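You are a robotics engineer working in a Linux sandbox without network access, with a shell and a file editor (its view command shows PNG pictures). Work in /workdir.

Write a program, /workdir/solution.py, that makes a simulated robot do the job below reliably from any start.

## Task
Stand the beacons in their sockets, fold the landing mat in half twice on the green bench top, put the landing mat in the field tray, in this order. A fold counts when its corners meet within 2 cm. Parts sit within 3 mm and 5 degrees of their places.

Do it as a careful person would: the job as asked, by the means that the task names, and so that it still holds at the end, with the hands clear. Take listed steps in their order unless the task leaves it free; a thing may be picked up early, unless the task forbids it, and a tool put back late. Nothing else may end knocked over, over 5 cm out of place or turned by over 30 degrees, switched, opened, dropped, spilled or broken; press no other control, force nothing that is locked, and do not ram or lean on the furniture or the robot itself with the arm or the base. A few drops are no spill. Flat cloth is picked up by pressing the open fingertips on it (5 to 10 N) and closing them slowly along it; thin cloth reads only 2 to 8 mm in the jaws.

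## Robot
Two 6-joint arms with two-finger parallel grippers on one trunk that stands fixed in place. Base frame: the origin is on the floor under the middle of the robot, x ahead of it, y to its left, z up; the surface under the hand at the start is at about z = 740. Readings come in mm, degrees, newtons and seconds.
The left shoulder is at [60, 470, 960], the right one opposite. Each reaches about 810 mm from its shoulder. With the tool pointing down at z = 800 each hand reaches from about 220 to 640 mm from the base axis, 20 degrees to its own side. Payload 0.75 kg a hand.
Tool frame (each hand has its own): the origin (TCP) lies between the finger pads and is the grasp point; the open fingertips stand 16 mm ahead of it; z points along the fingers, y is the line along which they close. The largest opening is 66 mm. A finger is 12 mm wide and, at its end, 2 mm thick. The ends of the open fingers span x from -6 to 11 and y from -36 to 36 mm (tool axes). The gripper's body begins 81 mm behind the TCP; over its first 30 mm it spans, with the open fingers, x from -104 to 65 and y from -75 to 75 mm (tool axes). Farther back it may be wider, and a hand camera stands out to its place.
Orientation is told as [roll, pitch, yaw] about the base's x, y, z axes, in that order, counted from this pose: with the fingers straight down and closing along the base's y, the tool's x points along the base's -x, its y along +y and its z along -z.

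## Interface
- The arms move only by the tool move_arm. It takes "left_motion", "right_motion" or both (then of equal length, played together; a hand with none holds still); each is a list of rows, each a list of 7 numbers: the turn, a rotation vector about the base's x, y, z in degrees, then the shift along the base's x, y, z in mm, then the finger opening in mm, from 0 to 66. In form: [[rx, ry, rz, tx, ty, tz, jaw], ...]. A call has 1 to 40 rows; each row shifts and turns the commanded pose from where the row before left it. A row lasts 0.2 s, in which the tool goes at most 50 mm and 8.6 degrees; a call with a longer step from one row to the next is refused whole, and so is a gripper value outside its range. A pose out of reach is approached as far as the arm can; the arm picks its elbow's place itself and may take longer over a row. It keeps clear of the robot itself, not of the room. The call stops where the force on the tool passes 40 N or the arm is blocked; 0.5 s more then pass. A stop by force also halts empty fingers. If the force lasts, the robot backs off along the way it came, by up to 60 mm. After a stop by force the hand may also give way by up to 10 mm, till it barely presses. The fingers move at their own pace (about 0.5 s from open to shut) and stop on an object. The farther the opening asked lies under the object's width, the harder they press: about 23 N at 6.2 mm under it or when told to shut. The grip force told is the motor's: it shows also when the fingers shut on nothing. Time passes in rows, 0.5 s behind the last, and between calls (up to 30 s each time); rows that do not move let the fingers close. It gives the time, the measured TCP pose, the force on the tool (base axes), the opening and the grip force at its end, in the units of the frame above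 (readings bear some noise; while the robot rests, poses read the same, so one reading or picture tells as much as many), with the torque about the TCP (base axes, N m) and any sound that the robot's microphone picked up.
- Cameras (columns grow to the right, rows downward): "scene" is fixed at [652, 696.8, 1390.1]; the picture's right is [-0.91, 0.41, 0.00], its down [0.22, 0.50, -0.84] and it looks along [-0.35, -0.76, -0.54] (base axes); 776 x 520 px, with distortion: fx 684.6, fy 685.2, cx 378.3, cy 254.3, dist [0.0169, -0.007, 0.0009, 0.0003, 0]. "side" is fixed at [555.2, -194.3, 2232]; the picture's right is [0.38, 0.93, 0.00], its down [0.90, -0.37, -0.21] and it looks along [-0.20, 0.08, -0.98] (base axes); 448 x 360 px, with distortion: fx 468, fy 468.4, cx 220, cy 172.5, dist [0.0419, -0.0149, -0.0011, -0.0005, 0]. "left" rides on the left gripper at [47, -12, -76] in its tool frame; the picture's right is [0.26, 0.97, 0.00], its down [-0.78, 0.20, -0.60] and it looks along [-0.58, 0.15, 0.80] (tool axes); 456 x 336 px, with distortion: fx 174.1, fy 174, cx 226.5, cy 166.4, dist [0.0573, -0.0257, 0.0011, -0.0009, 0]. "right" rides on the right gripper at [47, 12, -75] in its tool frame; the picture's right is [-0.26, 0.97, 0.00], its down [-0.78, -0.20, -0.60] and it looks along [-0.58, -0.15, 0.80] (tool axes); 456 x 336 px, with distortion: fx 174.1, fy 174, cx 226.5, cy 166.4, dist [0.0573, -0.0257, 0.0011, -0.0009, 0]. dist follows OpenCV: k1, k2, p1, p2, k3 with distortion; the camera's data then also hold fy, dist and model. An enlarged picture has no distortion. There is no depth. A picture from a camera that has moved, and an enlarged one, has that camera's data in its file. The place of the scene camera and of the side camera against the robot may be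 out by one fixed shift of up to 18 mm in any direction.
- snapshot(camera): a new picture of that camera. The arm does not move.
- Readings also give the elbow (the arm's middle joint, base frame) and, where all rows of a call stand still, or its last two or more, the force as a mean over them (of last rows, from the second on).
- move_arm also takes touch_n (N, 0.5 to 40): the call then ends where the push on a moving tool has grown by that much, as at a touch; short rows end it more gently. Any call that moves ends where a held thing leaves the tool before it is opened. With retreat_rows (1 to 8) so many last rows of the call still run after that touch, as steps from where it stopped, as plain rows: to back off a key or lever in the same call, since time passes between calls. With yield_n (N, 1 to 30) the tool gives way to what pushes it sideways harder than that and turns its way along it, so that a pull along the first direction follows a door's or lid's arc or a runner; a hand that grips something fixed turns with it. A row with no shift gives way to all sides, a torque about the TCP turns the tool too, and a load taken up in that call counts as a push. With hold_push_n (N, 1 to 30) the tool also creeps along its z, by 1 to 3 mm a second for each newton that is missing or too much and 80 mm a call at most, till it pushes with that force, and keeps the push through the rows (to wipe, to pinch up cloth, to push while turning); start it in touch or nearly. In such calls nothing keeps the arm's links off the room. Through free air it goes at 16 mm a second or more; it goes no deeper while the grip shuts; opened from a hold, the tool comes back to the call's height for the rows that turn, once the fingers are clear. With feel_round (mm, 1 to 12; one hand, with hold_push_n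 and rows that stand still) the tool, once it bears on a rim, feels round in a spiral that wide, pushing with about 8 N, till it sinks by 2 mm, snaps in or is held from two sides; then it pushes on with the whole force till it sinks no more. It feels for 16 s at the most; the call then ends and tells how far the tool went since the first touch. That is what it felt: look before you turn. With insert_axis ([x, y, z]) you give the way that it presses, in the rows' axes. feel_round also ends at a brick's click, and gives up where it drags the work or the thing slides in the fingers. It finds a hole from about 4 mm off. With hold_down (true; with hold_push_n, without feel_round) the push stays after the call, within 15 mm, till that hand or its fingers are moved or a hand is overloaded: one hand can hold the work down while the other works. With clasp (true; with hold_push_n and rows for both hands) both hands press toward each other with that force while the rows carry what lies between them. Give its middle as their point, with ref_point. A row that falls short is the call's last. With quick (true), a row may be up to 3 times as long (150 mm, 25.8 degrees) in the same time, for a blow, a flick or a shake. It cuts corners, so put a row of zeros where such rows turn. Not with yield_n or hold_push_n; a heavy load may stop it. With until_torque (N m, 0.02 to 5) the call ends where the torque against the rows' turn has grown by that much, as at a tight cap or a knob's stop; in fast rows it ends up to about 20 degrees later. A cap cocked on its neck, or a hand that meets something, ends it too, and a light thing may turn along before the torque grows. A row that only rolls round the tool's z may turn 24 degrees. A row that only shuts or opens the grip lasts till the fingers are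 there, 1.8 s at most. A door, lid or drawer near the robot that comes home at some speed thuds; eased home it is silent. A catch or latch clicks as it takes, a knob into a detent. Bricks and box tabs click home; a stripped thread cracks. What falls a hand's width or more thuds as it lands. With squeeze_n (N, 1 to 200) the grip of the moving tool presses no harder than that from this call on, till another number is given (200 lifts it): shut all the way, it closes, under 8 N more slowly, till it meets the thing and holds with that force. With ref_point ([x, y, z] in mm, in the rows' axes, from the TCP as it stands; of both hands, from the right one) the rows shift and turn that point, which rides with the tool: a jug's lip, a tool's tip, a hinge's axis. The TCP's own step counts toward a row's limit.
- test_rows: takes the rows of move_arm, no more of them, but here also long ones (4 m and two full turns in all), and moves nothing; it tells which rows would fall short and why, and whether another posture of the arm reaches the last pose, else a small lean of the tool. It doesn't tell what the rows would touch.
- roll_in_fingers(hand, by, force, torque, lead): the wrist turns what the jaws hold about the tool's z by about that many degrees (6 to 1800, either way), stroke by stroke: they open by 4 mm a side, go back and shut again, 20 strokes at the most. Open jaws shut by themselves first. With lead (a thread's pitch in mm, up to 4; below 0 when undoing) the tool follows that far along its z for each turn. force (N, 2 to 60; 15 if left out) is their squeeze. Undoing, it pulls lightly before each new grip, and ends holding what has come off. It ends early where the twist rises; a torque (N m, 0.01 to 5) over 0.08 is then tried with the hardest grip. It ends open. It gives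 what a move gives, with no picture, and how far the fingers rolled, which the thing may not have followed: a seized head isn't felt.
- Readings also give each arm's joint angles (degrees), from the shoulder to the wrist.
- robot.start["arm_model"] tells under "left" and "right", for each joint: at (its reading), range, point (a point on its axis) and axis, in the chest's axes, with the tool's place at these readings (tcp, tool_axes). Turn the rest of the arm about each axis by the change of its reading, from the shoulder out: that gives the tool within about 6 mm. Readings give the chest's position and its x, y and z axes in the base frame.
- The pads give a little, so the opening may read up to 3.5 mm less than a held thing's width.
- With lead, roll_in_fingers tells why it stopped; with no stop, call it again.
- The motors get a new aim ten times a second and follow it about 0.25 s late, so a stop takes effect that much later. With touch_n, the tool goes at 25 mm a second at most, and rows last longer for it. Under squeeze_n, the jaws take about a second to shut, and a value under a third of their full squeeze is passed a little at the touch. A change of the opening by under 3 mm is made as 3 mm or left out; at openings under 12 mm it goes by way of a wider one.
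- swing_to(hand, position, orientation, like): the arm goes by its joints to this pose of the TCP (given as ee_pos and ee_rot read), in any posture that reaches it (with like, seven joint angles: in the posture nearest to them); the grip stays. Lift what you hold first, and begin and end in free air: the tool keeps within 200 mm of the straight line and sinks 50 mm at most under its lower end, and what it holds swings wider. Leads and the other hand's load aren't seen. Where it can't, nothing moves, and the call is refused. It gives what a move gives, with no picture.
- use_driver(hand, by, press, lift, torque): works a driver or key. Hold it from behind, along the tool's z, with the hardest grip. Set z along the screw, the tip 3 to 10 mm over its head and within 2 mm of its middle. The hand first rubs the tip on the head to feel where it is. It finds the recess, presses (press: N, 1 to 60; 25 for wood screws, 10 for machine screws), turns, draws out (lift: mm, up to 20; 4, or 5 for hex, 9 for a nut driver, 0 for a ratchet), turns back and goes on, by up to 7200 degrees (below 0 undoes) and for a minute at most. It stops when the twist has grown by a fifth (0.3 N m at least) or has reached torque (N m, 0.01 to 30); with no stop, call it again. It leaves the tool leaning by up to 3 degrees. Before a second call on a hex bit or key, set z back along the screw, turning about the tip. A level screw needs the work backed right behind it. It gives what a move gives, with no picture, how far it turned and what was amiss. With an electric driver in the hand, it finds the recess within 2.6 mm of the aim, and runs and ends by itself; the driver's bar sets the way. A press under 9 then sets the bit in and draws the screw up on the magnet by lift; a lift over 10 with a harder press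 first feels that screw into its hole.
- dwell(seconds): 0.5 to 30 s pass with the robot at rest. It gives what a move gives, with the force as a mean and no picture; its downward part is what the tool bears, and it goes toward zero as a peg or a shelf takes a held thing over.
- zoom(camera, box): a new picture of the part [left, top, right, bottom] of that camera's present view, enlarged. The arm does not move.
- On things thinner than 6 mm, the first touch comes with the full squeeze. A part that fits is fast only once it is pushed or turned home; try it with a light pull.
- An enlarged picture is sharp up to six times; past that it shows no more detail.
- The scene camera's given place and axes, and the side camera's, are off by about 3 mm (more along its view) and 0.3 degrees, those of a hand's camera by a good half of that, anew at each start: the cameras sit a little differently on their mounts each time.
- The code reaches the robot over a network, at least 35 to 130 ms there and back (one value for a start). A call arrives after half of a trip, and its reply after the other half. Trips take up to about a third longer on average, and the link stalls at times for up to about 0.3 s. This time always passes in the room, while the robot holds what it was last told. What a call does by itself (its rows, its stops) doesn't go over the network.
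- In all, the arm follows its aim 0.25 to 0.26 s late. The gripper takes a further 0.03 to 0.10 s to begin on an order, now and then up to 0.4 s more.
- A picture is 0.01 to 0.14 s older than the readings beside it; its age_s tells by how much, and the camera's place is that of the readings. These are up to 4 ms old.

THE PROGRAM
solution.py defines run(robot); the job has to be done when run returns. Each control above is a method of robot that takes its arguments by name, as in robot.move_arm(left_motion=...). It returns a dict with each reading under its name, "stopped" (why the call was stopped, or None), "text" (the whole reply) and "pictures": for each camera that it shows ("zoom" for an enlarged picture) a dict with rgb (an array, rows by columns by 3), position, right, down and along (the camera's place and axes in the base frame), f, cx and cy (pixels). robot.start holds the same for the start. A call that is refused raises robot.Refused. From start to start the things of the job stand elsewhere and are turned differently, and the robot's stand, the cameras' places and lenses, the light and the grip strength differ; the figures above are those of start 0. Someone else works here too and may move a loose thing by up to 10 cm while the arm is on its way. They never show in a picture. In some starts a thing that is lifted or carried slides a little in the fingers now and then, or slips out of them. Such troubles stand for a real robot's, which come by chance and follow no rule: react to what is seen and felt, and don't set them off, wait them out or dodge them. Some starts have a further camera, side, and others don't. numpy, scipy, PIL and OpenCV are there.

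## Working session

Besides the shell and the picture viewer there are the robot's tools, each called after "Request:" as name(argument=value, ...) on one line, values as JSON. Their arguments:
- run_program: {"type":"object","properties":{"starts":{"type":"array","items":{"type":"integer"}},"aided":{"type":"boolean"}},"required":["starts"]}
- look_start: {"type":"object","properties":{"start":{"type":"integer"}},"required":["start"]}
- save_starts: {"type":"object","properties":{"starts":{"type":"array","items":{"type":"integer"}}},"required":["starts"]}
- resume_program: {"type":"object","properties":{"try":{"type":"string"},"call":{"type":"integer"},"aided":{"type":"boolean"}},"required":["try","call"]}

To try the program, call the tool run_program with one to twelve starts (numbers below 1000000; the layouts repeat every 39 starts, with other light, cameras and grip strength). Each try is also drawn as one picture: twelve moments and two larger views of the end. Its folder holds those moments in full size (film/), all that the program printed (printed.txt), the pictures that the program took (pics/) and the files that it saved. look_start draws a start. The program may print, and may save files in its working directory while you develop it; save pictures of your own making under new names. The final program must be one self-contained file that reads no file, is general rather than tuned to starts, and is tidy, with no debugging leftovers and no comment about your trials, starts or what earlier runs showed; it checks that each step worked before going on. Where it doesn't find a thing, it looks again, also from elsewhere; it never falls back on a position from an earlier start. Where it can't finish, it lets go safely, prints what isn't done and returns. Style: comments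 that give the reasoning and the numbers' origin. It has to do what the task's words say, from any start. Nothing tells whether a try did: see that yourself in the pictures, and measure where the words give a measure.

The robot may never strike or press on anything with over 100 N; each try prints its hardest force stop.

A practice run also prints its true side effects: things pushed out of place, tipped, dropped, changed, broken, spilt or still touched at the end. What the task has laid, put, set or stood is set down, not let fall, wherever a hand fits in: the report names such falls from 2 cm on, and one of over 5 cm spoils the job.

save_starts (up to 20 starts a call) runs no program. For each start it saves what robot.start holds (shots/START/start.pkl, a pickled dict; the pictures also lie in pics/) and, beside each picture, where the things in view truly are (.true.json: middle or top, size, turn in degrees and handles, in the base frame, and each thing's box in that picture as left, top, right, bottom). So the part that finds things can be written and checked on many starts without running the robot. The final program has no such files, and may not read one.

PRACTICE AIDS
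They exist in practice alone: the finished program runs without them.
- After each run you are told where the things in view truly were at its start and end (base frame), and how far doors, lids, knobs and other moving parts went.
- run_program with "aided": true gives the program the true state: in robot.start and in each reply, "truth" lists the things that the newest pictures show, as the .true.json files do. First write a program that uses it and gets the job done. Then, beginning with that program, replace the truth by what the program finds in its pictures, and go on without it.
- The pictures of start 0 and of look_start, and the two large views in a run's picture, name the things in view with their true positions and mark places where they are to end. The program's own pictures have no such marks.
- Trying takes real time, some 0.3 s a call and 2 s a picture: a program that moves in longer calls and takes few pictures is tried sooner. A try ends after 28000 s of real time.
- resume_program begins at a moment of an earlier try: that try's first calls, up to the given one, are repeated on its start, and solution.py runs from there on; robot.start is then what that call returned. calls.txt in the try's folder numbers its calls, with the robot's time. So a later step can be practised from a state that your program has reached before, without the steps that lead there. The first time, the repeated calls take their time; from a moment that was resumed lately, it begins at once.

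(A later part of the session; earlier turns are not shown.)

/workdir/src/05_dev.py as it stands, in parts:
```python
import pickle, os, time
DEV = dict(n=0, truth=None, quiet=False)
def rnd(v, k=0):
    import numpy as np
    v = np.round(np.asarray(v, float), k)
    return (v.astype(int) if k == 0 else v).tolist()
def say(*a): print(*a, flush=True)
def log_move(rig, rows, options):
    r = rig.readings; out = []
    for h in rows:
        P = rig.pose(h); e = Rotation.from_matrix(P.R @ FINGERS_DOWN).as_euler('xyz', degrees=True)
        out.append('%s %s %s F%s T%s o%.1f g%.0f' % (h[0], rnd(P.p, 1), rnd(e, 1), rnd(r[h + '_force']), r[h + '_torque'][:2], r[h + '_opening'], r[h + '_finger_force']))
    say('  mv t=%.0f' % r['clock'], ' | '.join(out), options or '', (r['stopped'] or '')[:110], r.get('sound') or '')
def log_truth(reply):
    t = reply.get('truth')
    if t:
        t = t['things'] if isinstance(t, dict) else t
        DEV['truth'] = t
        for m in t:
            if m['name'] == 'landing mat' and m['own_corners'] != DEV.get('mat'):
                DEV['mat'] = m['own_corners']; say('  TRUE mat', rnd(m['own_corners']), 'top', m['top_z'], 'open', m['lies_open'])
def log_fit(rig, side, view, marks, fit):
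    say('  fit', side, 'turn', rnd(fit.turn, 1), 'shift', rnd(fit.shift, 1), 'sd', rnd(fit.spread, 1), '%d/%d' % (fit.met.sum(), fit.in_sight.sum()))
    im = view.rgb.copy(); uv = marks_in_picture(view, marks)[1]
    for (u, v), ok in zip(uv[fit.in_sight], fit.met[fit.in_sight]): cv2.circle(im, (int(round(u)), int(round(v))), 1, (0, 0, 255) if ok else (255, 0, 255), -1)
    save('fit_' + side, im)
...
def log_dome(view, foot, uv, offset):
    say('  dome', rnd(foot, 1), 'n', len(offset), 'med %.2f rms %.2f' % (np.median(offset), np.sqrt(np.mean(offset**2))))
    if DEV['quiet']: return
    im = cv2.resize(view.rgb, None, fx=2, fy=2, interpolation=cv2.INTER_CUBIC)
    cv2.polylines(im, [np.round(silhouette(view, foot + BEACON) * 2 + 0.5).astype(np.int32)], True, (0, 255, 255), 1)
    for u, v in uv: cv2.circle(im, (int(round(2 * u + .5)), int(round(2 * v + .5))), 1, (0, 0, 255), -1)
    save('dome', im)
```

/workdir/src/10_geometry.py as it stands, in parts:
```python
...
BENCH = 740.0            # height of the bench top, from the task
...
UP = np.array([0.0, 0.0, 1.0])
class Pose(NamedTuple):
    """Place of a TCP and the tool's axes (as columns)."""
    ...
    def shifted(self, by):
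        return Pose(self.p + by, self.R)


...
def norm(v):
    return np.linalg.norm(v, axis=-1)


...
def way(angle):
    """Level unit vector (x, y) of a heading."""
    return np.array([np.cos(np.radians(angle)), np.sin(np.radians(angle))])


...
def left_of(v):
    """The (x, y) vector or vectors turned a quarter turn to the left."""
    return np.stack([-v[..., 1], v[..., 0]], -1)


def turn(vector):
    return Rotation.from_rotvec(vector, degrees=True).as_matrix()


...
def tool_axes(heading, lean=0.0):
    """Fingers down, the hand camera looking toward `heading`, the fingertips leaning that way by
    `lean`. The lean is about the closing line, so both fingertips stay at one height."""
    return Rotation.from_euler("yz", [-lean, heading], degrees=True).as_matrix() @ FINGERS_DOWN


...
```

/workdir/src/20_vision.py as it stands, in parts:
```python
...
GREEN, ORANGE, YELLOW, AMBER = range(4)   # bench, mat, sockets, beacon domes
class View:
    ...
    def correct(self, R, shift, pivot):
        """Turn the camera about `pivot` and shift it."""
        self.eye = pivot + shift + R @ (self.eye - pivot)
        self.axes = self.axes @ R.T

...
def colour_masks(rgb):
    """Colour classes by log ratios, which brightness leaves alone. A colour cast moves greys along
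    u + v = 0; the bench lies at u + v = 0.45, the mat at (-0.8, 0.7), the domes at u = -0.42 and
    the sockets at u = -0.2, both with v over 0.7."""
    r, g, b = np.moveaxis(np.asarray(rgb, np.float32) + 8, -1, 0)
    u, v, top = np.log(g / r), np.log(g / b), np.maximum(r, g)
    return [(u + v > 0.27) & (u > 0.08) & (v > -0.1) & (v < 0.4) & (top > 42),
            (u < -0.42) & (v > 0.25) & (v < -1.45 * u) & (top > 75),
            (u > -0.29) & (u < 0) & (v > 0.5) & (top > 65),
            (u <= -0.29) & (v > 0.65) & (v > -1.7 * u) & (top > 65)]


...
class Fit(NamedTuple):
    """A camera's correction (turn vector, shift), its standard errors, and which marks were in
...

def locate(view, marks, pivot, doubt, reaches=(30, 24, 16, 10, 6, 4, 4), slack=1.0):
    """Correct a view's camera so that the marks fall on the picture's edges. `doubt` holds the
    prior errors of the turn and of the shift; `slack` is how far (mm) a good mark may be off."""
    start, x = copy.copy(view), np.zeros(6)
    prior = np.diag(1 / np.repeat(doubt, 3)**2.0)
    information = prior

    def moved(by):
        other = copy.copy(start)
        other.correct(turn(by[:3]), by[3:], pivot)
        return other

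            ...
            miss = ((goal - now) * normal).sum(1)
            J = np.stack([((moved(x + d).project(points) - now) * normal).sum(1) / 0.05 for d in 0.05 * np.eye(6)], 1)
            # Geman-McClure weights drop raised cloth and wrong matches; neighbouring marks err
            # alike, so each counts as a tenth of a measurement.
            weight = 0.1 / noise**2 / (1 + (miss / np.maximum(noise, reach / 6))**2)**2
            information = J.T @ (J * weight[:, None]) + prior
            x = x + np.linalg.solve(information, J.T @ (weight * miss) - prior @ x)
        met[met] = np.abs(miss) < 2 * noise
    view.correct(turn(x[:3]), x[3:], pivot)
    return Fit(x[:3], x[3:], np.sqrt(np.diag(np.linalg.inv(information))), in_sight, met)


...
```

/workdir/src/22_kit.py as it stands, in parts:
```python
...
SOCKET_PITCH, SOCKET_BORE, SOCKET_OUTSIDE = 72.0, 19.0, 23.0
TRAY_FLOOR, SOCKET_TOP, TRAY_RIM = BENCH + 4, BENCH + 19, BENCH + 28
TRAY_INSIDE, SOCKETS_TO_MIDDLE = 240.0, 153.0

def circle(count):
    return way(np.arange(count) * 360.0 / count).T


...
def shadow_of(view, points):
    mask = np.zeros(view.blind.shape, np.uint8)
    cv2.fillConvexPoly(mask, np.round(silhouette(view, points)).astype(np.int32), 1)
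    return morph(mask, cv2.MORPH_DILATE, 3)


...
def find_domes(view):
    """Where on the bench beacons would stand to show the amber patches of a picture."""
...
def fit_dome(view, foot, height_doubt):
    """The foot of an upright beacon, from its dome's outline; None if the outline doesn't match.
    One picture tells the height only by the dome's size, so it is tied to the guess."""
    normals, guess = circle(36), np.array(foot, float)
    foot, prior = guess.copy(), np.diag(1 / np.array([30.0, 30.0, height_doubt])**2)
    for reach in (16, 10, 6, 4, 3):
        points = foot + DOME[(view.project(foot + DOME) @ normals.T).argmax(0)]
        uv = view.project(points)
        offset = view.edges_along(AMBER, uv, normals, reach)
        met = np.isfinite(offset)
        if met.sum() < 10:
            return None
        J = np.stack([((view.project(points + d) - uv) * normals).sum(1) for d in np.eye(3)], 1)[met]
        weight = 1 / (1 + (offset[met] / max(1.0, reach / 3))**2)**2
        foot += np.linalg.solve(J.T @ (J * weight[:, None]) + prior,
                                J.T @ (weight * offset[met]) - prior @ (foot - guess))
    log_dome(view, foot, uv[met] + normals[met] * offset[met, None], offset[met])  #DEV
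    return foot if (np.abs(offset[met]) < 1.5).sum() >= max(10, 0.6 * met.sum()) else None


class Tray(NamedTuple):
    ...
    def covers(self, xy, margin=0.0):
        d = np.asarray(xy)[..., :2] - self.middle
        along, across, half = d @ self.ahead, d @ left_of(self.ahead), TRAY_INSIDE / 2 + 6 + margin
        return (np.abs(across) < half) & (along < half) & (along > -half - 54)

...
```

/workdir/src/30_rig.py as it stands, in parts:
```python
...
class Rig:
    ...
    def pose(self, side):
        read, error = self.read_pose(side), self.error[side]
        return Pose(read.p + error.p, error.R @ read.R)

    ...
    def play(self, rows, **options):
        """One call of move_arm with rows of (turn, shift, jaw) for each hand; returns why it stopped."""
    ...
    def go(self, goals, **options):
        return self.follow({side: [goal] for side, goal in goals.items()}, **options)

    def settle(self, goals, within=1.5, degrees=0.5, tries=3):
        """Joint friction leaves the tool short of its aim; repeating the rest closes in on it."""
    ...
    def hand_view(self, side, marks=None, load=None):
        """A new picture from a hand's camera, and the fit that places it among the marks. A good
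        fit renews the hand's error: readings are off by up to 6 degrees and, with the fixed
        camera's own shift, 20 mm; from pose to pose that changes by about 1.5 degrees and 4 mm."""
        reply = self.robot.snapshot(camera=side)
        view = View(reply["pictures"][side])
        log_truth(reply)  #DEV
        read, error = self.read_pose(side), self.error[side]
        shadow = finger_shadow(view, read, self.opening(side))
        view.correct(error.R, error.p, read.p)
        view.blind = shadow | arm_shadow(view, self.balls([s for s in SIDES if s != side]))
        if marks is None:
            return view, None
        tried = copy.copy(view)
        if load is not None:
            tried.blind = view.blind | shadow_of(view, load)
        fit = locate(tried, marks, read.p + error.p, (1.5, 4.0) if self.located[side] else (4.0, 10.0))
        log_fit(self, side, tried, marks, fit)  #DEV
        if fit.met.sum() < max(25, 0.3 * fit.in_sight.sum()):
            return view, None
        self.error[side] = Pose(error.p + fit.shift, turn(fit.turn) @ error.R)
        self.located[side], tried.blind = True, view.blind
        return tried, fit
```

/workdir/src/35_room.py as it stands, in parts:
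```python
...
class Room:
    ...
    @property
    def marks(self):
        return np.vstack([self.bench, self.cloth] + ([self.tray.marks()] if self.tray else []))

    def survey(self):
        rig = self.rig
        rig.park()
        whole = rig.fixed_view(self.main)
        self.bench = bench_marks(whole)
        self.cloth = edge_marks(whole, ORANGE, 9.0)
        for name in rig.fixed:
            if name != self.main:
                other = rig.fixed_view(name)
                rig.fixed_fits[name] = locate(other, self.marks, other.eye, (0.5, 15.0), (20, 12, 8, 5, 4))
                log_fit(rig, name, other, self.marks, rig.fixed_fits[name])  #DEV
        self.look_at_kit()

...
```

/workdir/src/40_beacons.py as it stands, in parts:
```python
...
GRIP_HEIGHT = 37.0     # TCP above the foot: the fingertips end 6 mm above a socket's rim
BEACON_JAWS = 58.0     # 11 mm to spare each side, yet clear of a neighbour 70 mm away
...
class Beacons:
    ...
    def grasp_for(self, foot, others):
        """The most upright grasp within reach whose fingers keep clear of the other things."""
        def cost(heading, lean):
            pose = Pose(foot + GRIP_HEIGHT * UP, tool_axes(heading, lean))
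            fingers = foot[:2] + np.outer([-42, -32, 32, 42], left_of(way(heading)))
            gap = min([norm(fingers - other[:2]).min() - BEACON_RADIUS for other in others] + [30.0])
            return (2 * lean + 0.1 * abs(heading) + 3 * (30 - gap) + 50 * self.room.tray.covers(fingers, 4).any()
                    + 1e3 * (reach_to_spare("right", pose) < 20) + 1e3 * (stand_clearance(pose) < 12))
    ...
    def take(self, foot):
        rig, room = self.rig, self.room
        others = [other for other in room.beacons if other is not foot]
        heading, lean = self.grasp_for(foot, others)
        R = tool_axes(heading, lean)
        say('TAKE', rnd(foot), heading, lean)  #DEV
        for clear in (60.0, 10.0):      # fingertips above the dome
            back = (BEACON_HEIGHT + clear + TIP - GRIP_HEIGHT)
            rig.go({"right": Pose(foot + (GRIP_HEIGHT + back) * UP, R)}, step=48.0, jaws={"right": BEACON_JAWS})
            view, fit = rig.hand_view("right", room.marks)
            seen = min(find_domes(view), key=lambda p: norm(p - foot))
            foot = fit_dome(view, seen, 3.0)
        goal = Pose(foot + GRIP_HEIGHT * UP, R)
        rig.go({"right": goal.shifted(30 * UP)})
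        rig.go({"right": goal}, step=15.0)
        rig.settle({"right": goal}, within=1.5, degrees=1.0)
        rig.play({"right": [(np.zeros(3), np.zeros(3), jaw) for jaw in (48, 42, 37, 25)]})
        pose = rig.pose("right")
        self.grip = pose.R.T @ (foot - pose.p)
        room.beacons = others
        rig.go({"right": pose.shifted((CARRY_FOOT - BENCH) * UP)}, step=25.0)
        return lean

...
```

View /workdir/view/a.png

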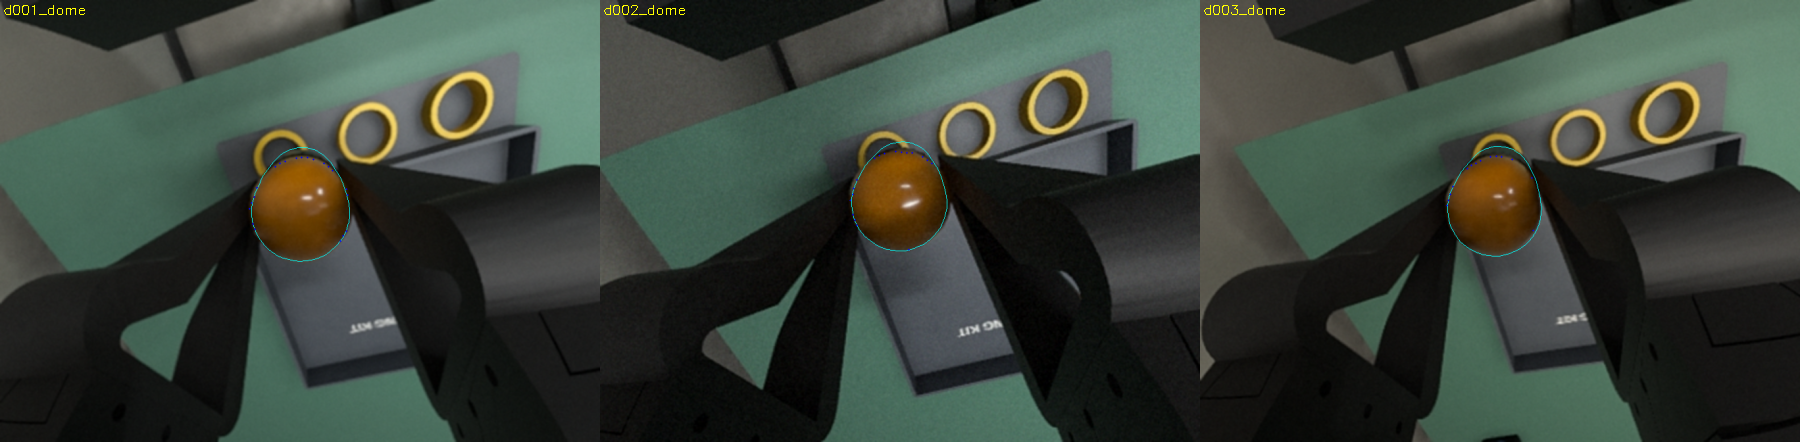

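```bash
cd /workdir && python3 - <<'E'
s=open('src/05_dev.py').read()
s=s.replace("def say(*a): print(*a, flush=True)","def say(*a):\n    with open('log.txt', 'a') as f: print(*a, file=f)")
s=s.replace("out.append('%s %s %s F%s T%s o%.1f g%.0f' % (h[0], rnd(P.p, 1), rnd(e, 1), rnd(r[h + '_force']), r[h + '_torque'][:2], r[h + '_opening'], r[h + '_finger_force']))",
"out.append(('%s %s %s F%s o%.1f g%.0f' % (h[0], rnd(P.p, 1), rnd(e, 1), rnd(r[h + '_force']), r[h + '_opening'], r[h + '_finger_force'])).replace(', ', ','))")
s=s.replace("say('  mv t=%.0f' % r['clock'], ' | '.join(out), options or '',","DEV['calls'] += 1\n    say(' %d t=%.0f' % (DEV['calls'], r['clock']), ' | '.join(out), ' '.join(k for k in options if k != 'insert_axis'),")
s=s.replace("DEV = dict(n=0,","DEV = dict(calls=0, n=0,")
s=s.replace("def log_truth(reply):\n","def log_truth(reply):\n    DEV['calls'] += 1\n")
s=s.replace("""    say('  fit', side, 'turn', rnd(fit.turn, 1), 'shift', rnd(fit.shift, 1), 'sd', rnd(fit.spread, 1), '%d/%d' % (fit.met.sum(), fit.in_sight.sum()))""",
"""    say(('  fit d%d %s %s %s sd%s %d/%d' % (DEV['n'] + 1, side, rnd(fit.turn, 1), rnd(fit.shift), rnd(fit.spread[:3], 1) + rnd(fit.spread[3:]), fit.met.sum(), fit.in_sight.sum())).replace(', ', ','))""")
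s=s.replace("say('  dome', rnd(foot, 1), 'n', len(offset), 'med %.2f rms %.2f' % (np.median(offset), np.sqrt(np.mean(offset**2))))\n    if DEV['quiet']: return","if norm(foot - view.eye) > 400: return\n    say('  dome d%d' % (DEV['n'] + 1), rnd(foot, 1), 'n', len(offset), 'rms %.2f' % np.sqrt(np.mean(offset**2)))\n    if DEV['quiet']: return")
open('src/05_dev.py','w').write(s)

s=open('src/20_vision.py').read()
s=s.replace("(u > -0.29) & (u < 0) & (v > 0.5) & (top > 65)","(u > -0.33) & (u < 0) & (v > 0.5) & (top > 55)")
s=s.replace("(u <= -0.29) & (v > 0.65) & (v > -1.7 * u) & (top > 65)","(u <= -0.29) & (v > 0.5) & (v > -1.55 * u) & (top > 48)")
s=s.replace("def locate(view, marks, pivot, doubt, reaches=(30, 24, 16, 10, 6, 4, 4), slack=1.0):","def locate(view, marks, pivot, doubt, reaches=(30, 24, 16, 10, 6, 4, 4), slack=1.0, first=(0, 0, 0)):")
s=s.replace("start, x = copy.copy(view), np.zeros(6)","start, x = copy.copy(view), np.r_[first, np.zeros(3)]")
s=s.replace('''    view.correct(turn(x[:3]), x[3:], pivot)
    return Fit(''','''    return Fit(''')
s=s.replace('''    """Correct a view's camera so that the marks fall on the picture's edges. `doubt` holds the
    prior errors of the turn and of the shift; `slack` is how far (mm) a good mark may be off."""''','''    """The correction of a view's camera that lays the marks on the picture's edges. `doubt` holds
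    the prior errors of the turn and of the shift; `slack` is how far (mm) a good mark may be off."""
    view.masks, view.levels     # worked out once, before the view is copied''')
open('src/20_vision.py','w').write(s)

s=open('src/30_rig.py').read()
a=s.index('        tried = copy.copy(view)\n')
s=s[:a]+'''        if load is not None:
            view.blind |= shadow_of(view, load)
        pivot, doubt = read.p + error.p, (1.5, 4.0) if self.located[side] else (4.0, 10.0)
        fit = locate(view, marks, pivot, doubt)
        if fit.met.sum() < 0.6 * fit.in_sight.sum():     # perhaps caught on the wrong edges
            others = [locate(view, marks, pivot, doubt, first=first) for first in doubt[0] * np.r_[np.eye(3), -np.eye(3)]]
            fit = max([fit] + others, key=lambda f: f.met.sum())
        good = fit.met.sum() >= max(20, 0.3 * fit.in_sight.sum())
        if good:
            view.correct(turn(fit.turn), fit.shift, pivot)
            self.error[side] = Pose(error.p + fit.shift, turn(fit.turn) @ error.R)
            self.located[side] = True
        log_fit(self, side + ('' if good else '_BAD'), view, marks, fit)  #DEV
        return view, fit if good else None
'''
open('src/30_rig.py','w').write(s)

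s=open('src/22_kit.py').read()
s=s.replace('''    def marks(self):
        out = circle(24)
        return np.vstack([np.c_[socket[:2] + radius * out, np.tile([TRAY_FLOOR, SOCKET_TOP], (24, 1)),
                                sense * out, np.full(24, YELLOW)]
                          for socket in self.sockets for radius, sense in ((SOCKET_OUTSIDE, 1), (SOCKET_BORE, -1))])
''','''    def marks(self):
        """The rings' outer and inner walls, and the three outer walls that stand on the bench."""
        rows = [[*(socket[:2] + radius * out), TRAY_FLOOR, SOCKET_TOP, *(sense * out), YELLOW]
                for socket in self.sockets for radius, sense in ((SOCKET_OUTSIDE, 1), (SOCKET_BORE, -1))
                for out in circle(20)]
        rows += [[*(self.middle + (TRAY_INSIDE / 2 + TRAY_WALL) * out + along * left_of(out)), BENCH, TRAY_RIM, *-out, GREEN]
                 for out in (self.ahead, left_of(self.ahead), -left_of(self.ahead)) for along in range(-110, 111, 11)]
        return np.array(rows)
''')
s=s.replace("TRAY_INSIDE, SOCKETS_TO_MIDDLE = 240.0, 153.0","TRAY_INSIDE, TRAY_WALL, SOCKETS_TO_MIDDLE = 240.0, 6.0, 153.0").replace("TRAY_INSIDE / 2 + 6 + margin","TRAY_INSIDE / 2 + TRAY_WALL + margin")
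s=s.replace('''    normals, guess = circle(36), np.array(foot, float)
''','''    view = copy.copy(view)
    view.blind = np.zeros_like(view.blind)      # a held dome stands in front of the fingers
    normals, guess = circle(36), np.array(foot, float)
''')
open('src/22_kit.py','w').write(s)

s=open('src/35_room.py').read()
s=s.replace("                log_fit(rig, name,","                other.correct(turn(rig.fixed_fits[name].turn), rig.fixed_fits[name].shift, other.eye)  #DEV\n                log_fit(rig, name,")
open('src/35_room.py','w').write(s)

s=open('src/40_beacons.py').read()
s=s.replace("(2 * lean + 0.1","(2 * abs(lean) + 0.1")
a=s.index("        heading, lean = self.grasp_for(foot, others)"); b=s.index("        rig.play({\"right\": [(np.zeros(3), np.zeros(3), jaw) for jaw in (48")
s=s[:a]+'''        # Come down in stages and look at each: the beacon may be moved while the hand is on its way.
        heights, stage = (130.0, 50.0, 0.0), 0
        for _ in range(12):
            if stage == 0:
                heading, lean = self.grasp_for(foot, others)
                say('TAKE', rnd(foot), heading, lean)  #DEV
            goal = Pose(foot + (GRIP_HEIGHT + heights[stage]) * UP, tool_axes(heading, lean))
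            rig.go({"right": goal}, step=(48.0, 30.0, 15.0)[stage], jaws={"right": BEACON_JAWS})
            if stage:
                rig.settle({"right": goal}, within=(3.0, 2.0)[stage - 1], degrees=1.0, tries=2)
            view, fit = rig.hand_view("right", room.marks)
            seen = min(find_domes(view), key=lambda p: norm(p - foot), default=foot)
            before, foot = foot, fit_dome(view, seen, 3.0)
            off = rig.pose("right").R.T @ (foot + GRIP_HEIGHT * UP - rig.pose("right").p)
            if norm(foot - before) > (25, 10, 10)[stage]:
                rig.go({"right": rig.pose("right").shifted((heights[1] - min(heights[stage], heights[1])) * UP)})
                stage = 0
            elif stage < 2:
                stage += 1
            elif (np.abs(off) < [2.5, 4, 3]).all():
                break
'''+s[b:]
open('src/40_beacons.py','w').write(s)
E
./build.py dev/e5.py
```

```text
/workdir/solution.py 990 lines
```

Request:
run_program(starts=[0,1,6,12], aided=true)

```text
start 0: the program ran to its end; ended at 138 s after 109 calls; force stops 0; side effects: landing mat is still touched; picture: runs/011_start0/film.png
truly, at the start (base frame, mm): landing beacon middle [463.0, -194.0, 769.0], turned 178.0 degrees; landing beacon middle [345.0, -174.0, 769.0], turned -137.0 degrees; landing beacon middle [533.0, -145.0, 769.0], turned -57.0 degrees; landing mat middle [437.0, 200.0, 746.0], its own corners [[235.0, 317.0, 740.0], [302.0, -12.0, 751.0], [563.0, 222.0, 741.0], [589.0, 385.0, 740.0]], 82% lying open; green bench top top [548.0, -120.0, 740.0], turned -90.0 degrees; field tray top [426.0, -445.0, 744.0], turned -90.0 degrees; field tray middle [399.0, -445.0, 754.0], turned -90.0 degrees
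truly, at the end (base frame, mm): landing beacon middle [284.0, -449.0, 773.0], turned 176.0 degrees; landing beacon middle [284.0, -520.0, 773.0], turned -135.0 degrees; landing beacon middle [283.0, -376.0, 773.0], turned -56.0 degrees; landing mat middle [423.0, 185.0, 747.0], its own corners [[230.0, 299.0, 740.0], [303.0, -3.0, 744.0], [537.0, 198.0, 741.0], [568.0, 385.0, 740.0]], 79% lying open; green bench top top [548.0, -120.0, 740.0], turned -90.0 degrees; field tray top [436.0, -448.0, 744.0], turned -90.0 degrees

start 1: the program crashed; ended at 4 s after 4 calls; force stops 0; side effects: none; picture: runs/011_start1/film.png
truly, at the start (base frame, mm): landing beacon middle [468.0, -121.0, 769.0], turned 71.0 degrees; landing beacon middle [392.0, -150.0, 769.0], turned -169.0 degrees; landing beacon middle [476.0, -273.0, 769.0], turned -33.0 degrees; landing mat middle [494.0, 86.0, 746.0], its own corners [[301.0, 219.0, 740.0], [343.0, -115.0, 753.0], [621.0, 99.0, 741.0], [659.0, 259.0, 740.0]], 81% lying open; green bench top top [548.0, -120.0, 740.0], turned -90.0 degrees; field tray top [426.0, -445.0, 744.0], turned -90.0 degrees; field tray middle [399.0, -445.0, 754.0], turned -90.0 degrees
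truly, at the end (base frame, mm): landing beacon middle [468.0, -121.0, 769.0], turned 71.0 degrees; landing beacon middle [392.0, -150.0, 769.0], turned -169.0 degrees; landing beacon middle [476.0, -273.0, 769.0], turned -33.0 degrees; landing mat middle [494.0, 86.0, 746.0], its own corners [[301.0, 219.0, 740.0], [343.0, -115.0, 753.0], [621.0, 99.0, 741.0], [659.0, 259.0, 740.0]], 81% lying open; green bench top top [548.0, -120.0, 740.0], turned -90.0 degrees; field tray top [426.0, -445.0, 744.0], turned -90.0 degrees; field tray middle [399.0, -445.0, 754.0], turned -90.0 degrees
Traceback (most recent call last):
  File "solution.py", line 964, in run
    Beacons(rig, room).run()
    ~~~~~~~~~~~~~~~~~~~~~~^^
  File "solution.py", line 849, in run
    free = [socket for socket in room.tray.sockets if not self.seated(socket)]
                                 ^^^^^^^^^^^^^^^^^
AttributeError: 'NoneType' object has no attribute 'sockets'

start 6: the program ran to its end; ended at 140 s after 138 calls; force stops 0; side effects: none; picture: runs/011_start6/film.png
truly, at the start (base frame, mm): landing beacon middle [551.0, -129.0, 769.0], turned 43.0 degrees; landing beacon middle [634.0, -231.0, 769.0], turned -40.0 degrees; landing beacon middle [537.0, -257.0, 769.0], turned 158.0 degrees; landing mat middle [409.0, 155.0, 746.0], its own corners [[208.0, 274.0, 740.0], [273.0, -57.0, 751.0], [534.0, 176.0, 741.0], [562.0, 339.0, 740.0]], 82% lying open; green bench top top [548.0, -120.0, 740.0], turned -90.0 degrees; field tray top [426.0, -445.0, 744.0], turned -90.0 degrees; field tray middle [399.0, -445.0, 754.0], turned -90.0 degrees
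truly, at the end (base frame, mm): landing beacon middle [274.0, -444.0, 773.0], turned 44.0 degrees; landing beacon middle [275.0, -372.0, 773.0], turned -54.0 degrees; landing beacon middle [273.0, -517.0, 773.0], turned 158.0 degrees; landing mat middle [362.0, 19.0, 750.0], its own corners [[275.0, 169.0, 748.0], [288.0, -133.0, 743.0], [385.0, -122.0, 740.0], [315.0, 182.0, 740.0]], 37% lying open; green bench top top [548.0, -120.0, 740.0], turned -90.0 degrees; field tray top [427.0, -445.0, 744.0], turned -91.0 degrees; field tray middle [400.0, -445.0, 754.0], turned -91.0 degrees

start 12: the program ran to its end; ended at 138 s after 118 calls; force stops 0; side effects: landing mat is still touched; picture: runs/011_start12/film.png
truly, at the start (base frame, mm): landing beacon middle [507.0, -319.0, 769.0], turned 130.0 degrees; landing beacon middle [622.0, -275.0, 769.0], turned -75.0 degrees; landing beacon middle [505.0, -183.0, 769.0], turned 117.0 degrees; landing mat middle [377.0, 101.0, 746.0], its own corners [[201.0, 255.0, 740.0], [204.0, -82.0, 752.0], [505.0, 99.0, 741.0], [561.0, 255.0, 740.0]], 80% lying open; green bench top top [548.0, -170.0, 740.0], turned -90.0 degrees; field tray top [426.0, -495.0, 744.0], turned -90.0 degrees; field tray middle [399.0, -495.0, 754.0], turned -90.0 degrees
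truly, at the end (base frame, mm): landing beacon middle [261.0, -557.0, 773.0], turned 129.0 degrees; landing beacon middle [266.0, -413.0, 773.0], turned -74.0 degrees; landing beacon middle [263.0, -485.0, 773.0], turned 116.0 degrees; landing mat middle [361.0, 101.0, 748.0], its own corners [[196.0, 251.0, 782.0], [189.0, -66.0, 743.0], [495.0, 89.0, 741.0], [537.0, 267.0, 740.0]], 75% lying open; green bench top top [548.0, -170.0, 740.0], turned -90.0 degrees; field tray top [416.0, -491.0, 744.0], turned -92.0 degrees
```

```bash
cd /workdir; cat runs/011_start0/log.txt | cut -c1-200
```

```text
 1 t=4 l [259.4,596.6,1053.6] [-2.0,0.8,-0.1] F[0,0,-5] o66.0 g0 | r [260.9,-596.7,1048.3] [1.0,0.3,0.2] F[-1,1,-6] o66.0 g0   
  TRUE mat [[235, 317, 740], [302, -12, 751], [563, 222, 741], [589, 385, 740]] top 774.0 open 0.82
  fit d1 scene [-0.3,-0.2,0.3] [3,7,-2] sd[0.1,0.3,0.1,3,1,4] 279/379
kit Tray(origin=array([ 271.33333333, -441.66666667]), ahead=array([ 0.99997622, -0.00689639])) [[531, -141, 740], [461, -190, 740], [341, -170, 740]]
TAKE [341, -170, 740] 0 0
 5 t=6 r [335.6,-180.1,912.0] [-1.2,-0.3,-0.1] F[-6,-6,-1] o58.0 g0   
  fit d2 right [2.9,1.2,-0.6] [-5,5,1] sd[0.3,0.8,0.2,3,2,1] 101/123
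  dome d3 [345.4, -171.3, 738.9] n 36 rms 0.25
 7 t=8 r [348.6,-165.2,829.6] [0.5,-0.5,-0.1] F[1,0,4] o58.0 g0   
 8 t=9 r [345.4,-170.7,823.6] [-0.1,-0.2,-0.1] F[2,3,3] o58.0 g0   
  fit d4 right_BAD [0.0,0.0,0.0] [0,0,0] sd[1.5,1.5,1.5,4,4,4] 0/7
  dome d5 [342.1, -171.1, 743.3] n 35 rms 0.24
 10 t=10 r [344.0,-172.1,782.6] [0.0,-0.2,0.2] F[2,2,2] o58.0 g0   
 11 t=11 r [341.9,-172.0,779.4] [-0.3,0.1,0.2] F[0,0,3] o58.0 g0   
  fit d6 right_BAD [0.0,0.0,0.0] [0,0,0] sd[1.5,1.5,1.5,4,4,4] 0/5
  dome d7 [340.9, -171.3, 743.3] n 27 rms 0.30
 13 t=12 r [340.9,-172.1,777.9] [-0.2,0.1,0.2] F[1,1,4] o34.1 g21   
 14 t=14 r [335.6,-177.0,843.6] [-1.9,1.7,0.4] F[-1,-1,-6] o34.1 g21   
SEAT [270.8, -513.7, 744.0]
 15 t=16 r [274.9,-507.2,874.0] [1.8,-0.4,-0.3] F[8,0,-3] o34.1 g20   
  fit d8 right [-1.0,-2.0,-0.7] [3,0,-1] sd[0.3,0.4,0.3,1,1,1] 136/142
  dome d9 [278.5, -507.4, 838.1] n 24 rms 0.78
  grip [1.3, -0.3, 35.0]
 17 t=18 r [274.9,-513.5,821.0] [0.3,-1.4,-0.0] F[2,0,4] o34.1 g21   
 18 t=18 r [271.9,-515.1,800.9] [-0.0,0.2,-0.1] F[0,-1,3] o34.1 g20   
  fit d10 right [-0.6,-0.2,-0.7] [-1,-2,-1] sd[0.9,0.5,0.4,1,1,2] 82/94
  dome d11 [271.1, -516.7, 763.8] n 30 rms 0.47
  grip [-0.1, 1.2, 36.1]
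 20 t=19 r [270.4,-515.5,798.7] [-0.3,0.2,-0.4] F[1,-1,2] o34.1 g20   
 21 t=20 r [270.5,-513.9,798.5] [0.1,0.2,0.2] F[1,0,1] o34.1 g21   
 22 t=21 r [270.3,-514.0,798.5] [0.1,0.2,0.3] F[1,0,-1] o34.1 g21   
  fit d12 right [-0.2,0.2,-0.1] [0,0,0] sd[0.5,0.3,0.4,1,1,1] 83/93
  dome d13 [270.8, -513.3, 762.8] n 30 rms 0.56
  grip [-0.8, 0.4, 35.3]
 24 t=24 r [271.8,-514.2,787.3] [-0.2,-0.0,0.2] F[1,-1,5] o34.1 g21 hold_push_n  
  fit d14 right [-0.0,0.0,-0.1] [-1,-1,0] sd[0.4,0.3,0.4,1,1,1] 72/79
  dome d15 [270.9, -514.2, 751.4] n 30 rms 0.81
  grip [-0.4, 0.8, 35.8]
 26 t=42 r [269.2,-513.8,781.3] [-0.1,-0.6,0.2] F[-9,3,18] o33.9 g21 hold_push_n feel_round  
clock: 41.6
left_ee_pos: [258.7, 598.5, 1057.5]
left_ee_rot: [-1.7, 0.2, 0.2]
left_force: [0.8, 1.7, -0.6]
left_mean force: [1.35, 0.78, -0.25]
left_torque: [0.02, 0.06, -0.01]
left_opening: 66.0
left_finger_force: 0.1
left_joint angles: [-34.1, -22.5, 0.0, 113.0, 1.3, 90.6, -34.0]
left_elbow: [11.0, 437.0, 1260.1]
right_ee_pos: [273.1, -515.3, 783.1]
right_ee_rot: [-1.2, 0.2, 2.3]
right_force: [-9.3, 3.1, 17.8]
right_mean force: [-0.04, -0.66, 12.45]
right_torque: [-0.13, -0.22, -0.01]
right_opening: 33.9
right_finger_force: 20.9
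right_joint angles: [-10.8, 5.4, 0.0, 148.9, -2.9, 25.7, -10.6]
  fit d16 right [0.0,-0.1,-0.0] [0,0,0] sd[0.9,0.4,0.4,1,1,2] 68/74
  dome d17 [270.0, -513.4, 746.3] n 29 rms 0.51
  grip [-0.3, 0.6, 34.9]
 28 t=44 r [269.6,-514.1,781.2] [-0.3,-0.6,0.2] F[-2,0,0] o57.9 g0   
 29 t=45 r [264.3,-514.3,846.0] [0.2,1.6,0.3] F[0,0,-7] o57.9 g0   
TAKE [461, -190, 740] 0 0
 30 t=48 r [464.6,-194.8,907.3] [-0.7,-1.3,-0.4] F[-8,-7,-1] o57.9 g0   
  fit d18 right_BAD [0.6,-0.2,0.0] [0,1,-1] sd[1.0,1.2,1.0,4,3,4] 11/24
  dome d19 [467.6, -198.0, 737.1] n 36 rms 0.26
 32 t=49 r [469.7,-194.2,830.6] [-0.1,-0.2,0.1] F[2,2,3] o57.9 g0   
 33 t=50 r [467.3,-197.7,822.9] [-0.1,-0.1,0.1] F[1,2,3] o57.9 g0   
  fit d20 right_BAD [0.3,-0.0,-0.0] [0,1,-1] sd[1.2,1.5,1.4,4,3,4] 6/12
  dome d21 [462.5, -194.7, 740.5] n 27 rms 0.28
 35 t=51 r [464.5,-197.1,778.6] [0.0,-0.2,0.1] F[3,2,4] o57.9 g0   
 36 t=52 r [462.1,-195.3,775.6] [0.3,0.3,-0.2] F[-1,-1,2] o57.9 g0   
 37 t=53 r [461.5,-194.5,775.3] [0.2,0.3,-0.2] F[0,0,2] o57.9 g0   
  fit d22 right_BAD [0.0,0.0,0.0] [0,0,0] sd[1.5,1.5,1.5,4,4,4] 0/6
  dome d23 [460.1, -193.2, 740.9] n 20 rms 0.47
 39 t=54 r [461.0,-194.2,775.0] [0.0,0.2,-0.3] F[1,1,4] o34.8 g22   
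 40 t=56 r [454.5,-197.6,836.3] [-1.4,2.4,-0.2] F[-1,-1,-6] o34.8 g23   
SEAT [271.3, -441.7, 744.0]
 41 t=58 r [280.8,-434.7,880.7] [1.0,-1.6,0.1] F[7,2,-2] o34.8 g22   
  fit d24 right [1.2,0.2,0.7] [0,6,1] sd[0.3,0.4,0.4,1,1,2] 131/154
  dome d25 [279.5, -428.7, 846.1] n 28 rms 0.34
  grip [2.5, -1.0, 35.1]
 43 t=59 r [273.8,-442.5,820.7] [0.6,-1.5,-0.0] F[1,0,4] o34.8 g23   
 44 t=60 r [272.1,-442.7,800.3] [0.1,0.2,-0.1] F[-1,-1,4] o34.8 g22   
  fit d26 right [-0.3,0.1,-0.6] [0,-3,-1] sd[0.7,0.3,0.4,1,1,1] 80/103
  dome d27 [271.1, -444.4, 764.7] n 27 rms 0.54
  grip [0.4, 1.5, 34.9]
 46 t=61 r [271.9,-443.7,798.7] [-0.3,0.3,-0.2] F[2,-1,3] o34.8 g23   
 47 t=61 r [272.5,-442.7,798.6] [-0.2,0.1,-0.1] F[4,-1,1] o34.8 g22   
 48 t=62 r [271.4,-442.0,798.3] [0.1,0.3,0.4] F[5,2,-2] o34.8 g23   
  fit d28 right [0.1,-0.0,-0.1] [0,0,0] sd[0.7,0.3,0.5,1,1,1] 77/100
  dome d29 [270.8, -441.1, 763.1] n 29 rms 0.50
  grip [0.9, 1.1, 35.3]
 50 t=65 r [272.8,-442.0,796.3] [0.3,-0.6,0.3] F[-2,0,10] o34.8 g23 hold_push_n  
  fit d30 right [-0.1,-0.0,0.0] [0,0,0] sd[0.7,0.3,0.6,1,1,1] 77/101
  dome d31 [271.8, -441.2, 761.1] n 27 rms 0.49
  grip [1.3, 0.8, 35.0]
 52 t=75 r [274.5,-438.3,781.6] [0.3,-0.7,0.5] F[1,-1,4] o34.7 g22 hold_push_n feel_round stopped in row 12 (right hand): it sank and bears again, or is held from two sides; the commanded pose is now 
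clock: 75.0
left_ee_pos: [258.5, 598.4, 1058.3]
left_ee_rot: [-1.7, 0.0, 0.1]
left_force: [1.1, 0.0, -0.3]
left_mean force: [0.59, 0.33, -0.01]
left_torque: [-0.04, 0.01, 0.0]
left_opening: 66.0
left_finger_force: 0.0
left_joint angles: [-34.1, -22.6, 0.0, 113.0, 1.4, 90.6, -34.0]
left_elbow: [10.0, 435.8, 1260.0]
right_ee_pos: [278.2, -441.8, 783.8]
right_ee_rot: [-1.7, 0.0, 2.5]
right_force: [1.3, -0.9, 4.3]
right_mean force: [-4.26, -1.28, 10.62]
right_torque: [-0.05, 0.12, 0.03]
right_opening: 34.7
right_finger_force: 22.4
right_joint angles: [8.9, 5.6, 0.0, 148.3, -3.8, 26.4, 9.8]
right_e
  fit d32 right [-0.3,0.0,0.2] [-4,-3,0] sd[0.7,0.3,0.7,1,1,1] 62/82
  dome d33 [268.9, -440.6, 746.9] n 28 rms 0.61
  grip [1.8, 0.5, 34.6]
 54 t=77 r [270.1,-440.8,781.4] [0.1,-0.5,0.9] F[2,2,0] o57.7 g0   
 55 t=78 r [265.5,-441.7,850.2] [0.0,0.6,0.9] F[0,0,-7] o57.7 g0   
TAKE [531, -141, 740] 0 0
 56 t=81 r [537.0,-143.9,907.7] [-0.4,-1.1,-0.1] F[-8,-5,1] o57.7 g0   
  fit d34 right_BAD [0.2,-1.5,2.3] [4,1,0] sd[0.9,1.2,0.9,3,4,4] 19/21
  dome d35 [521.9, -152.5, 731.8] n 36 rms 0.48
 58 t=82 r [514.8,-156.8,794.6] [-1.8,2.2,-0.1] F[16,11,-3] o57.7 g0   
 59 t=83 r [521.3,-149.7,815.0] [0.1,0.3,-0.1] F[-1,-1,-4] o57.7 g0   
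 60 t=84 r [523.2,-150.6,821.7] [0.6,-0.2,-0.2] F[11,7,-4] o57.7 g0   
  fit d36 right_BAD [0.1,-0.2,0.5] [1,1,0] sd[1.0,1.4,1.1,3,4,4] 9/12
  dome d37 [527.4, -146.1, 740.5] n 22 rms 0.12
 62 t=85 r [523.6,-150.5,822.5] [0.6,-0.3,-0.3] F[11,7,-3] o57.7 g0   
TAKE [527, -146, 741] 0 0
 63 t=86 r [533.2,-144.3,925.6] [1.2,-1.9,0.1] F[-11,-7,-3] o57.7 g0   
  fit d38 right [1.1,0.5,2.5] [-1,1,3] sd[0.6,1.1,0.6,3,4,3] 32/45
  dome d39 [528.5, -145.4, 737.3] n 36 rms 0.22
 65 t=87 r [529.0,-145.6,835.5] [0.2,-0.4,0.2] F[1,0,3] o57.7 g0   
 66 t=88 r [527.1,-146.5,822.9] [-0.5,0.3,-0.2] F[-5,-4,3] o57.7 g0   
  fit d40 right_BAD [0.1,0.4,-0.4] [-1,0,0] sd[1.0,1.3,1.0,3,4,3] 14/14
  dome d41 [526.4, -144.3, 742.6] n 28 rms 0.25
 68 t=89 r [527.0,-143.3,780.3] [0.3,-0.1,-0.0] F[4,3,3] o57.7 g0   
  fit d42 right_BAD [0.0,0.0,0.0] [0,0,0] sd[1.5,1.5,1.5,4,4,4] 0/2
  dome d43 [525.2, -144.4, 742.5] n 20 rms 0.42
 70 t=91 r [525.7,-143.1,778.3] [0.1,-0.1,-0.1] F[-1,-2,4] o34.7 g23   
 71 t=92 r [520.2,-146.2,831.2] [-1.8,2.4,-0.1] F[-1,-1,-5] o34.7 g23   
SEAT [271.8, -369.7, 744.0]
 72 t=95 r [278.3,-362.7,889.8] [1.6,-1.6,-0.0] F[6,3,-2] o34.7 g23   
  fit d44 right [-0.1,0.4,-1.2] [-2,3,-1] sd[0.4,0.5,0.6,1,1,2] 95/152
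  dome d45 [275.4, -359.8, 852.9] n 27 rms 0.35
  grip [2.2, -1.0, 35.9]
 74 t=96 r [276.5,-368.0,822.3] [1.0,-1.7,0.1] F[1,2,4] o34.7 g24   
 75 t=97 r [272.2,-370.9,800.6] [-0.3,0.8,0.1] F[0,-1,4] o34.7 g24   
  fit d46 right [-0.4,-0.2,-0.6] [0,-2,-1] sd[0.7,0.4,0.8,1,1,2] 59/104
  dome d47 [271.1, -372.3, 763.9] n 28 rms 0.26
  grip [1.3, 1.1, 36.2]
 77 t=98 r [273.6,-371.7,799.1] [-0.3,0.2,-0.2] F[1,0,2] o34.7 g22   
 78 t=98 r [274.0,-370.3,798.8] [0.1,-0.1,0.0] F[4,1,0] o34.7 g23   
 79 t=99 r [272.7,-370.6,798.2] [-0.0,0.1,0.1] F[6,2,-3] o34.7 g23   
  fit d48 right [-0.2,-0.1,-0.3] [1,-1,-1] sd[0.7,0.4,0.7,1,1,2] 52/99
  dome d49 [272.3, -370.4, 761.8] n 27 rms 0.31
  grip [0.9, 0.9, 35.8]
 81 t=102 r [272.7,-370.7,796.8] [-0.0,-0.4,-0.1] F[0,0,12] o34.7 g23 hold_push_n  
  fit d50 right [-0.1,-0.0,-0.2] [0,0,0] sd[0.7,0.4,0.7,1,1,2] 55/100
  dome d51 [271.7, -369.9, 761.0] n 26 rms 0.45
  grip [1.5, 1.0, 35.6]
 83 t=111 r [274.1,-374.6,781.9] [0.3,-1.2,-0.2] F[-1,0,3] o34.7 g23 hold_push_n feel_round stopped in row 12 (right hand): it sank and bears again, or is held from two sides; the commanded pose is no
clock: 111.2
left_ee_pos: [258.4, 598.3, 1058.6]
left_ee_rot: [-1.6, 0.0, 0.1]
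left_force: [0.2, -0.4, 0.3]
left_mean force: [0.25, 0.01, -0.1]
left_torque: [0.02, -0.01, 0.02]
left_opening: 66.0
left_finger_force: 0.0
left_joint angles: [-34.1, -22.7, 0.0, 113.0, 1.4, 90.6, -34.0]
left_elbow: [10.0, 435.8, 1260.0]
right_ee_pos: [283.3, -376.5, 784.0]
right_ee_rot: [-1.9, -1.1, 1.4]
right_force: [-0.6, -0.1, 3.3]
right_mean force: [-0.77, 1.2, 10.54]
right_torque: [0.11, 0.04, -0.04]
right_opening: 34.7
right_finger_force: 23.0
right_joint angles: [24.5, 8.0, 0.0, 144.1, -4.6, 27.7, 27.2]
righ
  fit d52 right [0.0,-0.4,-0.5] [-3,3,-2] sd[0.7,0.4,1.0,2,3,2] 45/86
  dome d53 [270.3, -371.0, 744.7] n 28 rms 0.42
  grip [1.9, 0.8, 35.4]
 85 t=113 r [271.2,-372.0,780.1] [0.3,-1.6,-0.8] F[0,0,0] o57.7 g0   
 86 t=114 r [267.4,-373.7,848.8] [-0.3,-0.5,-0.6] F[0,0,-7] o57.7 g0   
 87 t=117 r [267.0,-595.8,1049.6] [1.5,-0.2,-0.0] F[0,-1,-6] o57.7 g0   
kit Tray(origin=array([ 278.66666667, -448.        ]), ahead=array([0.99997589, 0.00694428])) [[279, -520, 740], [278, -448, 740], [276, -374, 740]]
mat [[620, 165], [583, 390], [236, 321], [302, -7]] area 0.80 True
grasp left [266, 301, 741] -33 0 0
grasp right [316, 26, 741] 67 0 0
 91 t=121 l [262.6,306.5,849.4] [0.1,0.3,-32.8] F[-4,4,1] o48.0 g0 | r [315.1,18.3,850.1] [-2.3,-2.0,66.5] F[-6,-13,0] o47.7 g0   
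  fit d55 left [2.2,-0.7,-2.9] [1,5,-3] sd[0.3,0.2,0.4,1,2,1] 178/247
  fit d56 right [0.6,2.5,1.1] [2,5,5] sd[0.2,0.3,0.5,2,1,2] 202/278
 94 t=122 l [271.7,297.1,794.8] [0.4,-0.9,-33.4] F[1,-1,4] o48.0 g0 | r [315.2,26.1,791.9] [0.0,0.3,67.7] F[-4,-11,2] o47.7 g0   
 95 t=123 l [266.5,300.2,773.0] [-0.2,-0.1,-33.0] F[1,-1,3] o48.0 g0 | r [316.7,28.8,774.3] [-0.0,-0.3,67.0] F[-1,-2,3] o47.7 g0   
  TRUE mat [[235, 317, 740], [303, -13, 752], [563, 222, 741], [589, 385, 740]] top 774.0 open 0.82
  fit d57 left [-0.2,0.7,-0.9] [-2,-1,0] sd[0.5,0.2,0.5,1,2,1] 103/182
  fit d58 right [-0.2,0.6,-0.1] [2,0,2] sd[0.2,0.3,0.6,2,2,2] 133/237
 98 t=124 l [265.7,301.1,766.7] [-0.2,-0.1,-33.0] F[0,-1,5] o48.0 g0 | r [317.2,27.3,767.3] [0.0,-0.4,66.9] F[3,4,3] o47.7 g0   
 99 t=124 r [316.3,25.6,765.4] [0.1,-0.2,66.9] F[2,5,1] o47.7 g0   
 100 t=127 l [266.5,301.2,755.1] [-0.1,-0.3,-32.9] F[-2,2,21] o48.2 g1 | r [316.6,26.4,755.2] [0.1,-0.3,66.9] F[-4,-10,11] o47.7 g0 hold_push_n hold_down  
  TRUE mat [[236, 317, 740], [304, -12, 740], [543, 218, 741], [588, 386, 740]] top 780.0 open 0.83
  fit d59 left [-0.0,0.1,0.0] [-1,0,0] sd[0.5,0.3,0.7,1,2,1] 81/181
   level left -0.19 [-0.3, -0.2, -1.7]
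  fit d60 right [-0.2,-0.5,-0.1] [0,-1,0] sd[0.4,0.4,0.6,2,2,2] 80/226
   level right -0.42 [0.5, -0.6, -1.7]
 103 t=135 l [266.5,302.4,755.1] [-0.1,-0.1,-33.2] F[2,2,12] o1.8 g3 | r [314.5,27.7,755.3] [-0.5,-0.4,66.9] F[-3,-4,10] o2.0 g4 hold_push_n  
 104 t=136 l [266.5,302.4,755.1] [-0.1,-0.1,-33.2] F[2,2,12] o1.8 g2 | r [314.6,27.7,755.3] [-0.5,-0.4,66.9] F[-2,-3,11] o2.0 g4   
  TRUE mat [[236, 305, 740], [310, 9, 740], [539, 203, 741], [571, 390, 740]] top 779.0 open 0.78
 107 t=138 l [261.0,306.6,771.1] [0.2,1.7,-33.0] F[-3,2,4] o0.7 g0 | r [311.3,20.7,756.1] [-0.3,1.9,67.1] F[-2,-4,2] o1.8 g3  stopped in row 3 (left hand): the held thing left the tool; the commanded 
  TRUE mat [[230, 299, 740], [303, -3, 744], [536, 198, 741], [568, 385, 740]] top 780.0 open 0.79
  TRUE mat [[230, 299, 740], [303, -3, 744], [537, 198, 741], [568, 385, 740]] top 780.0 open 0.79
```

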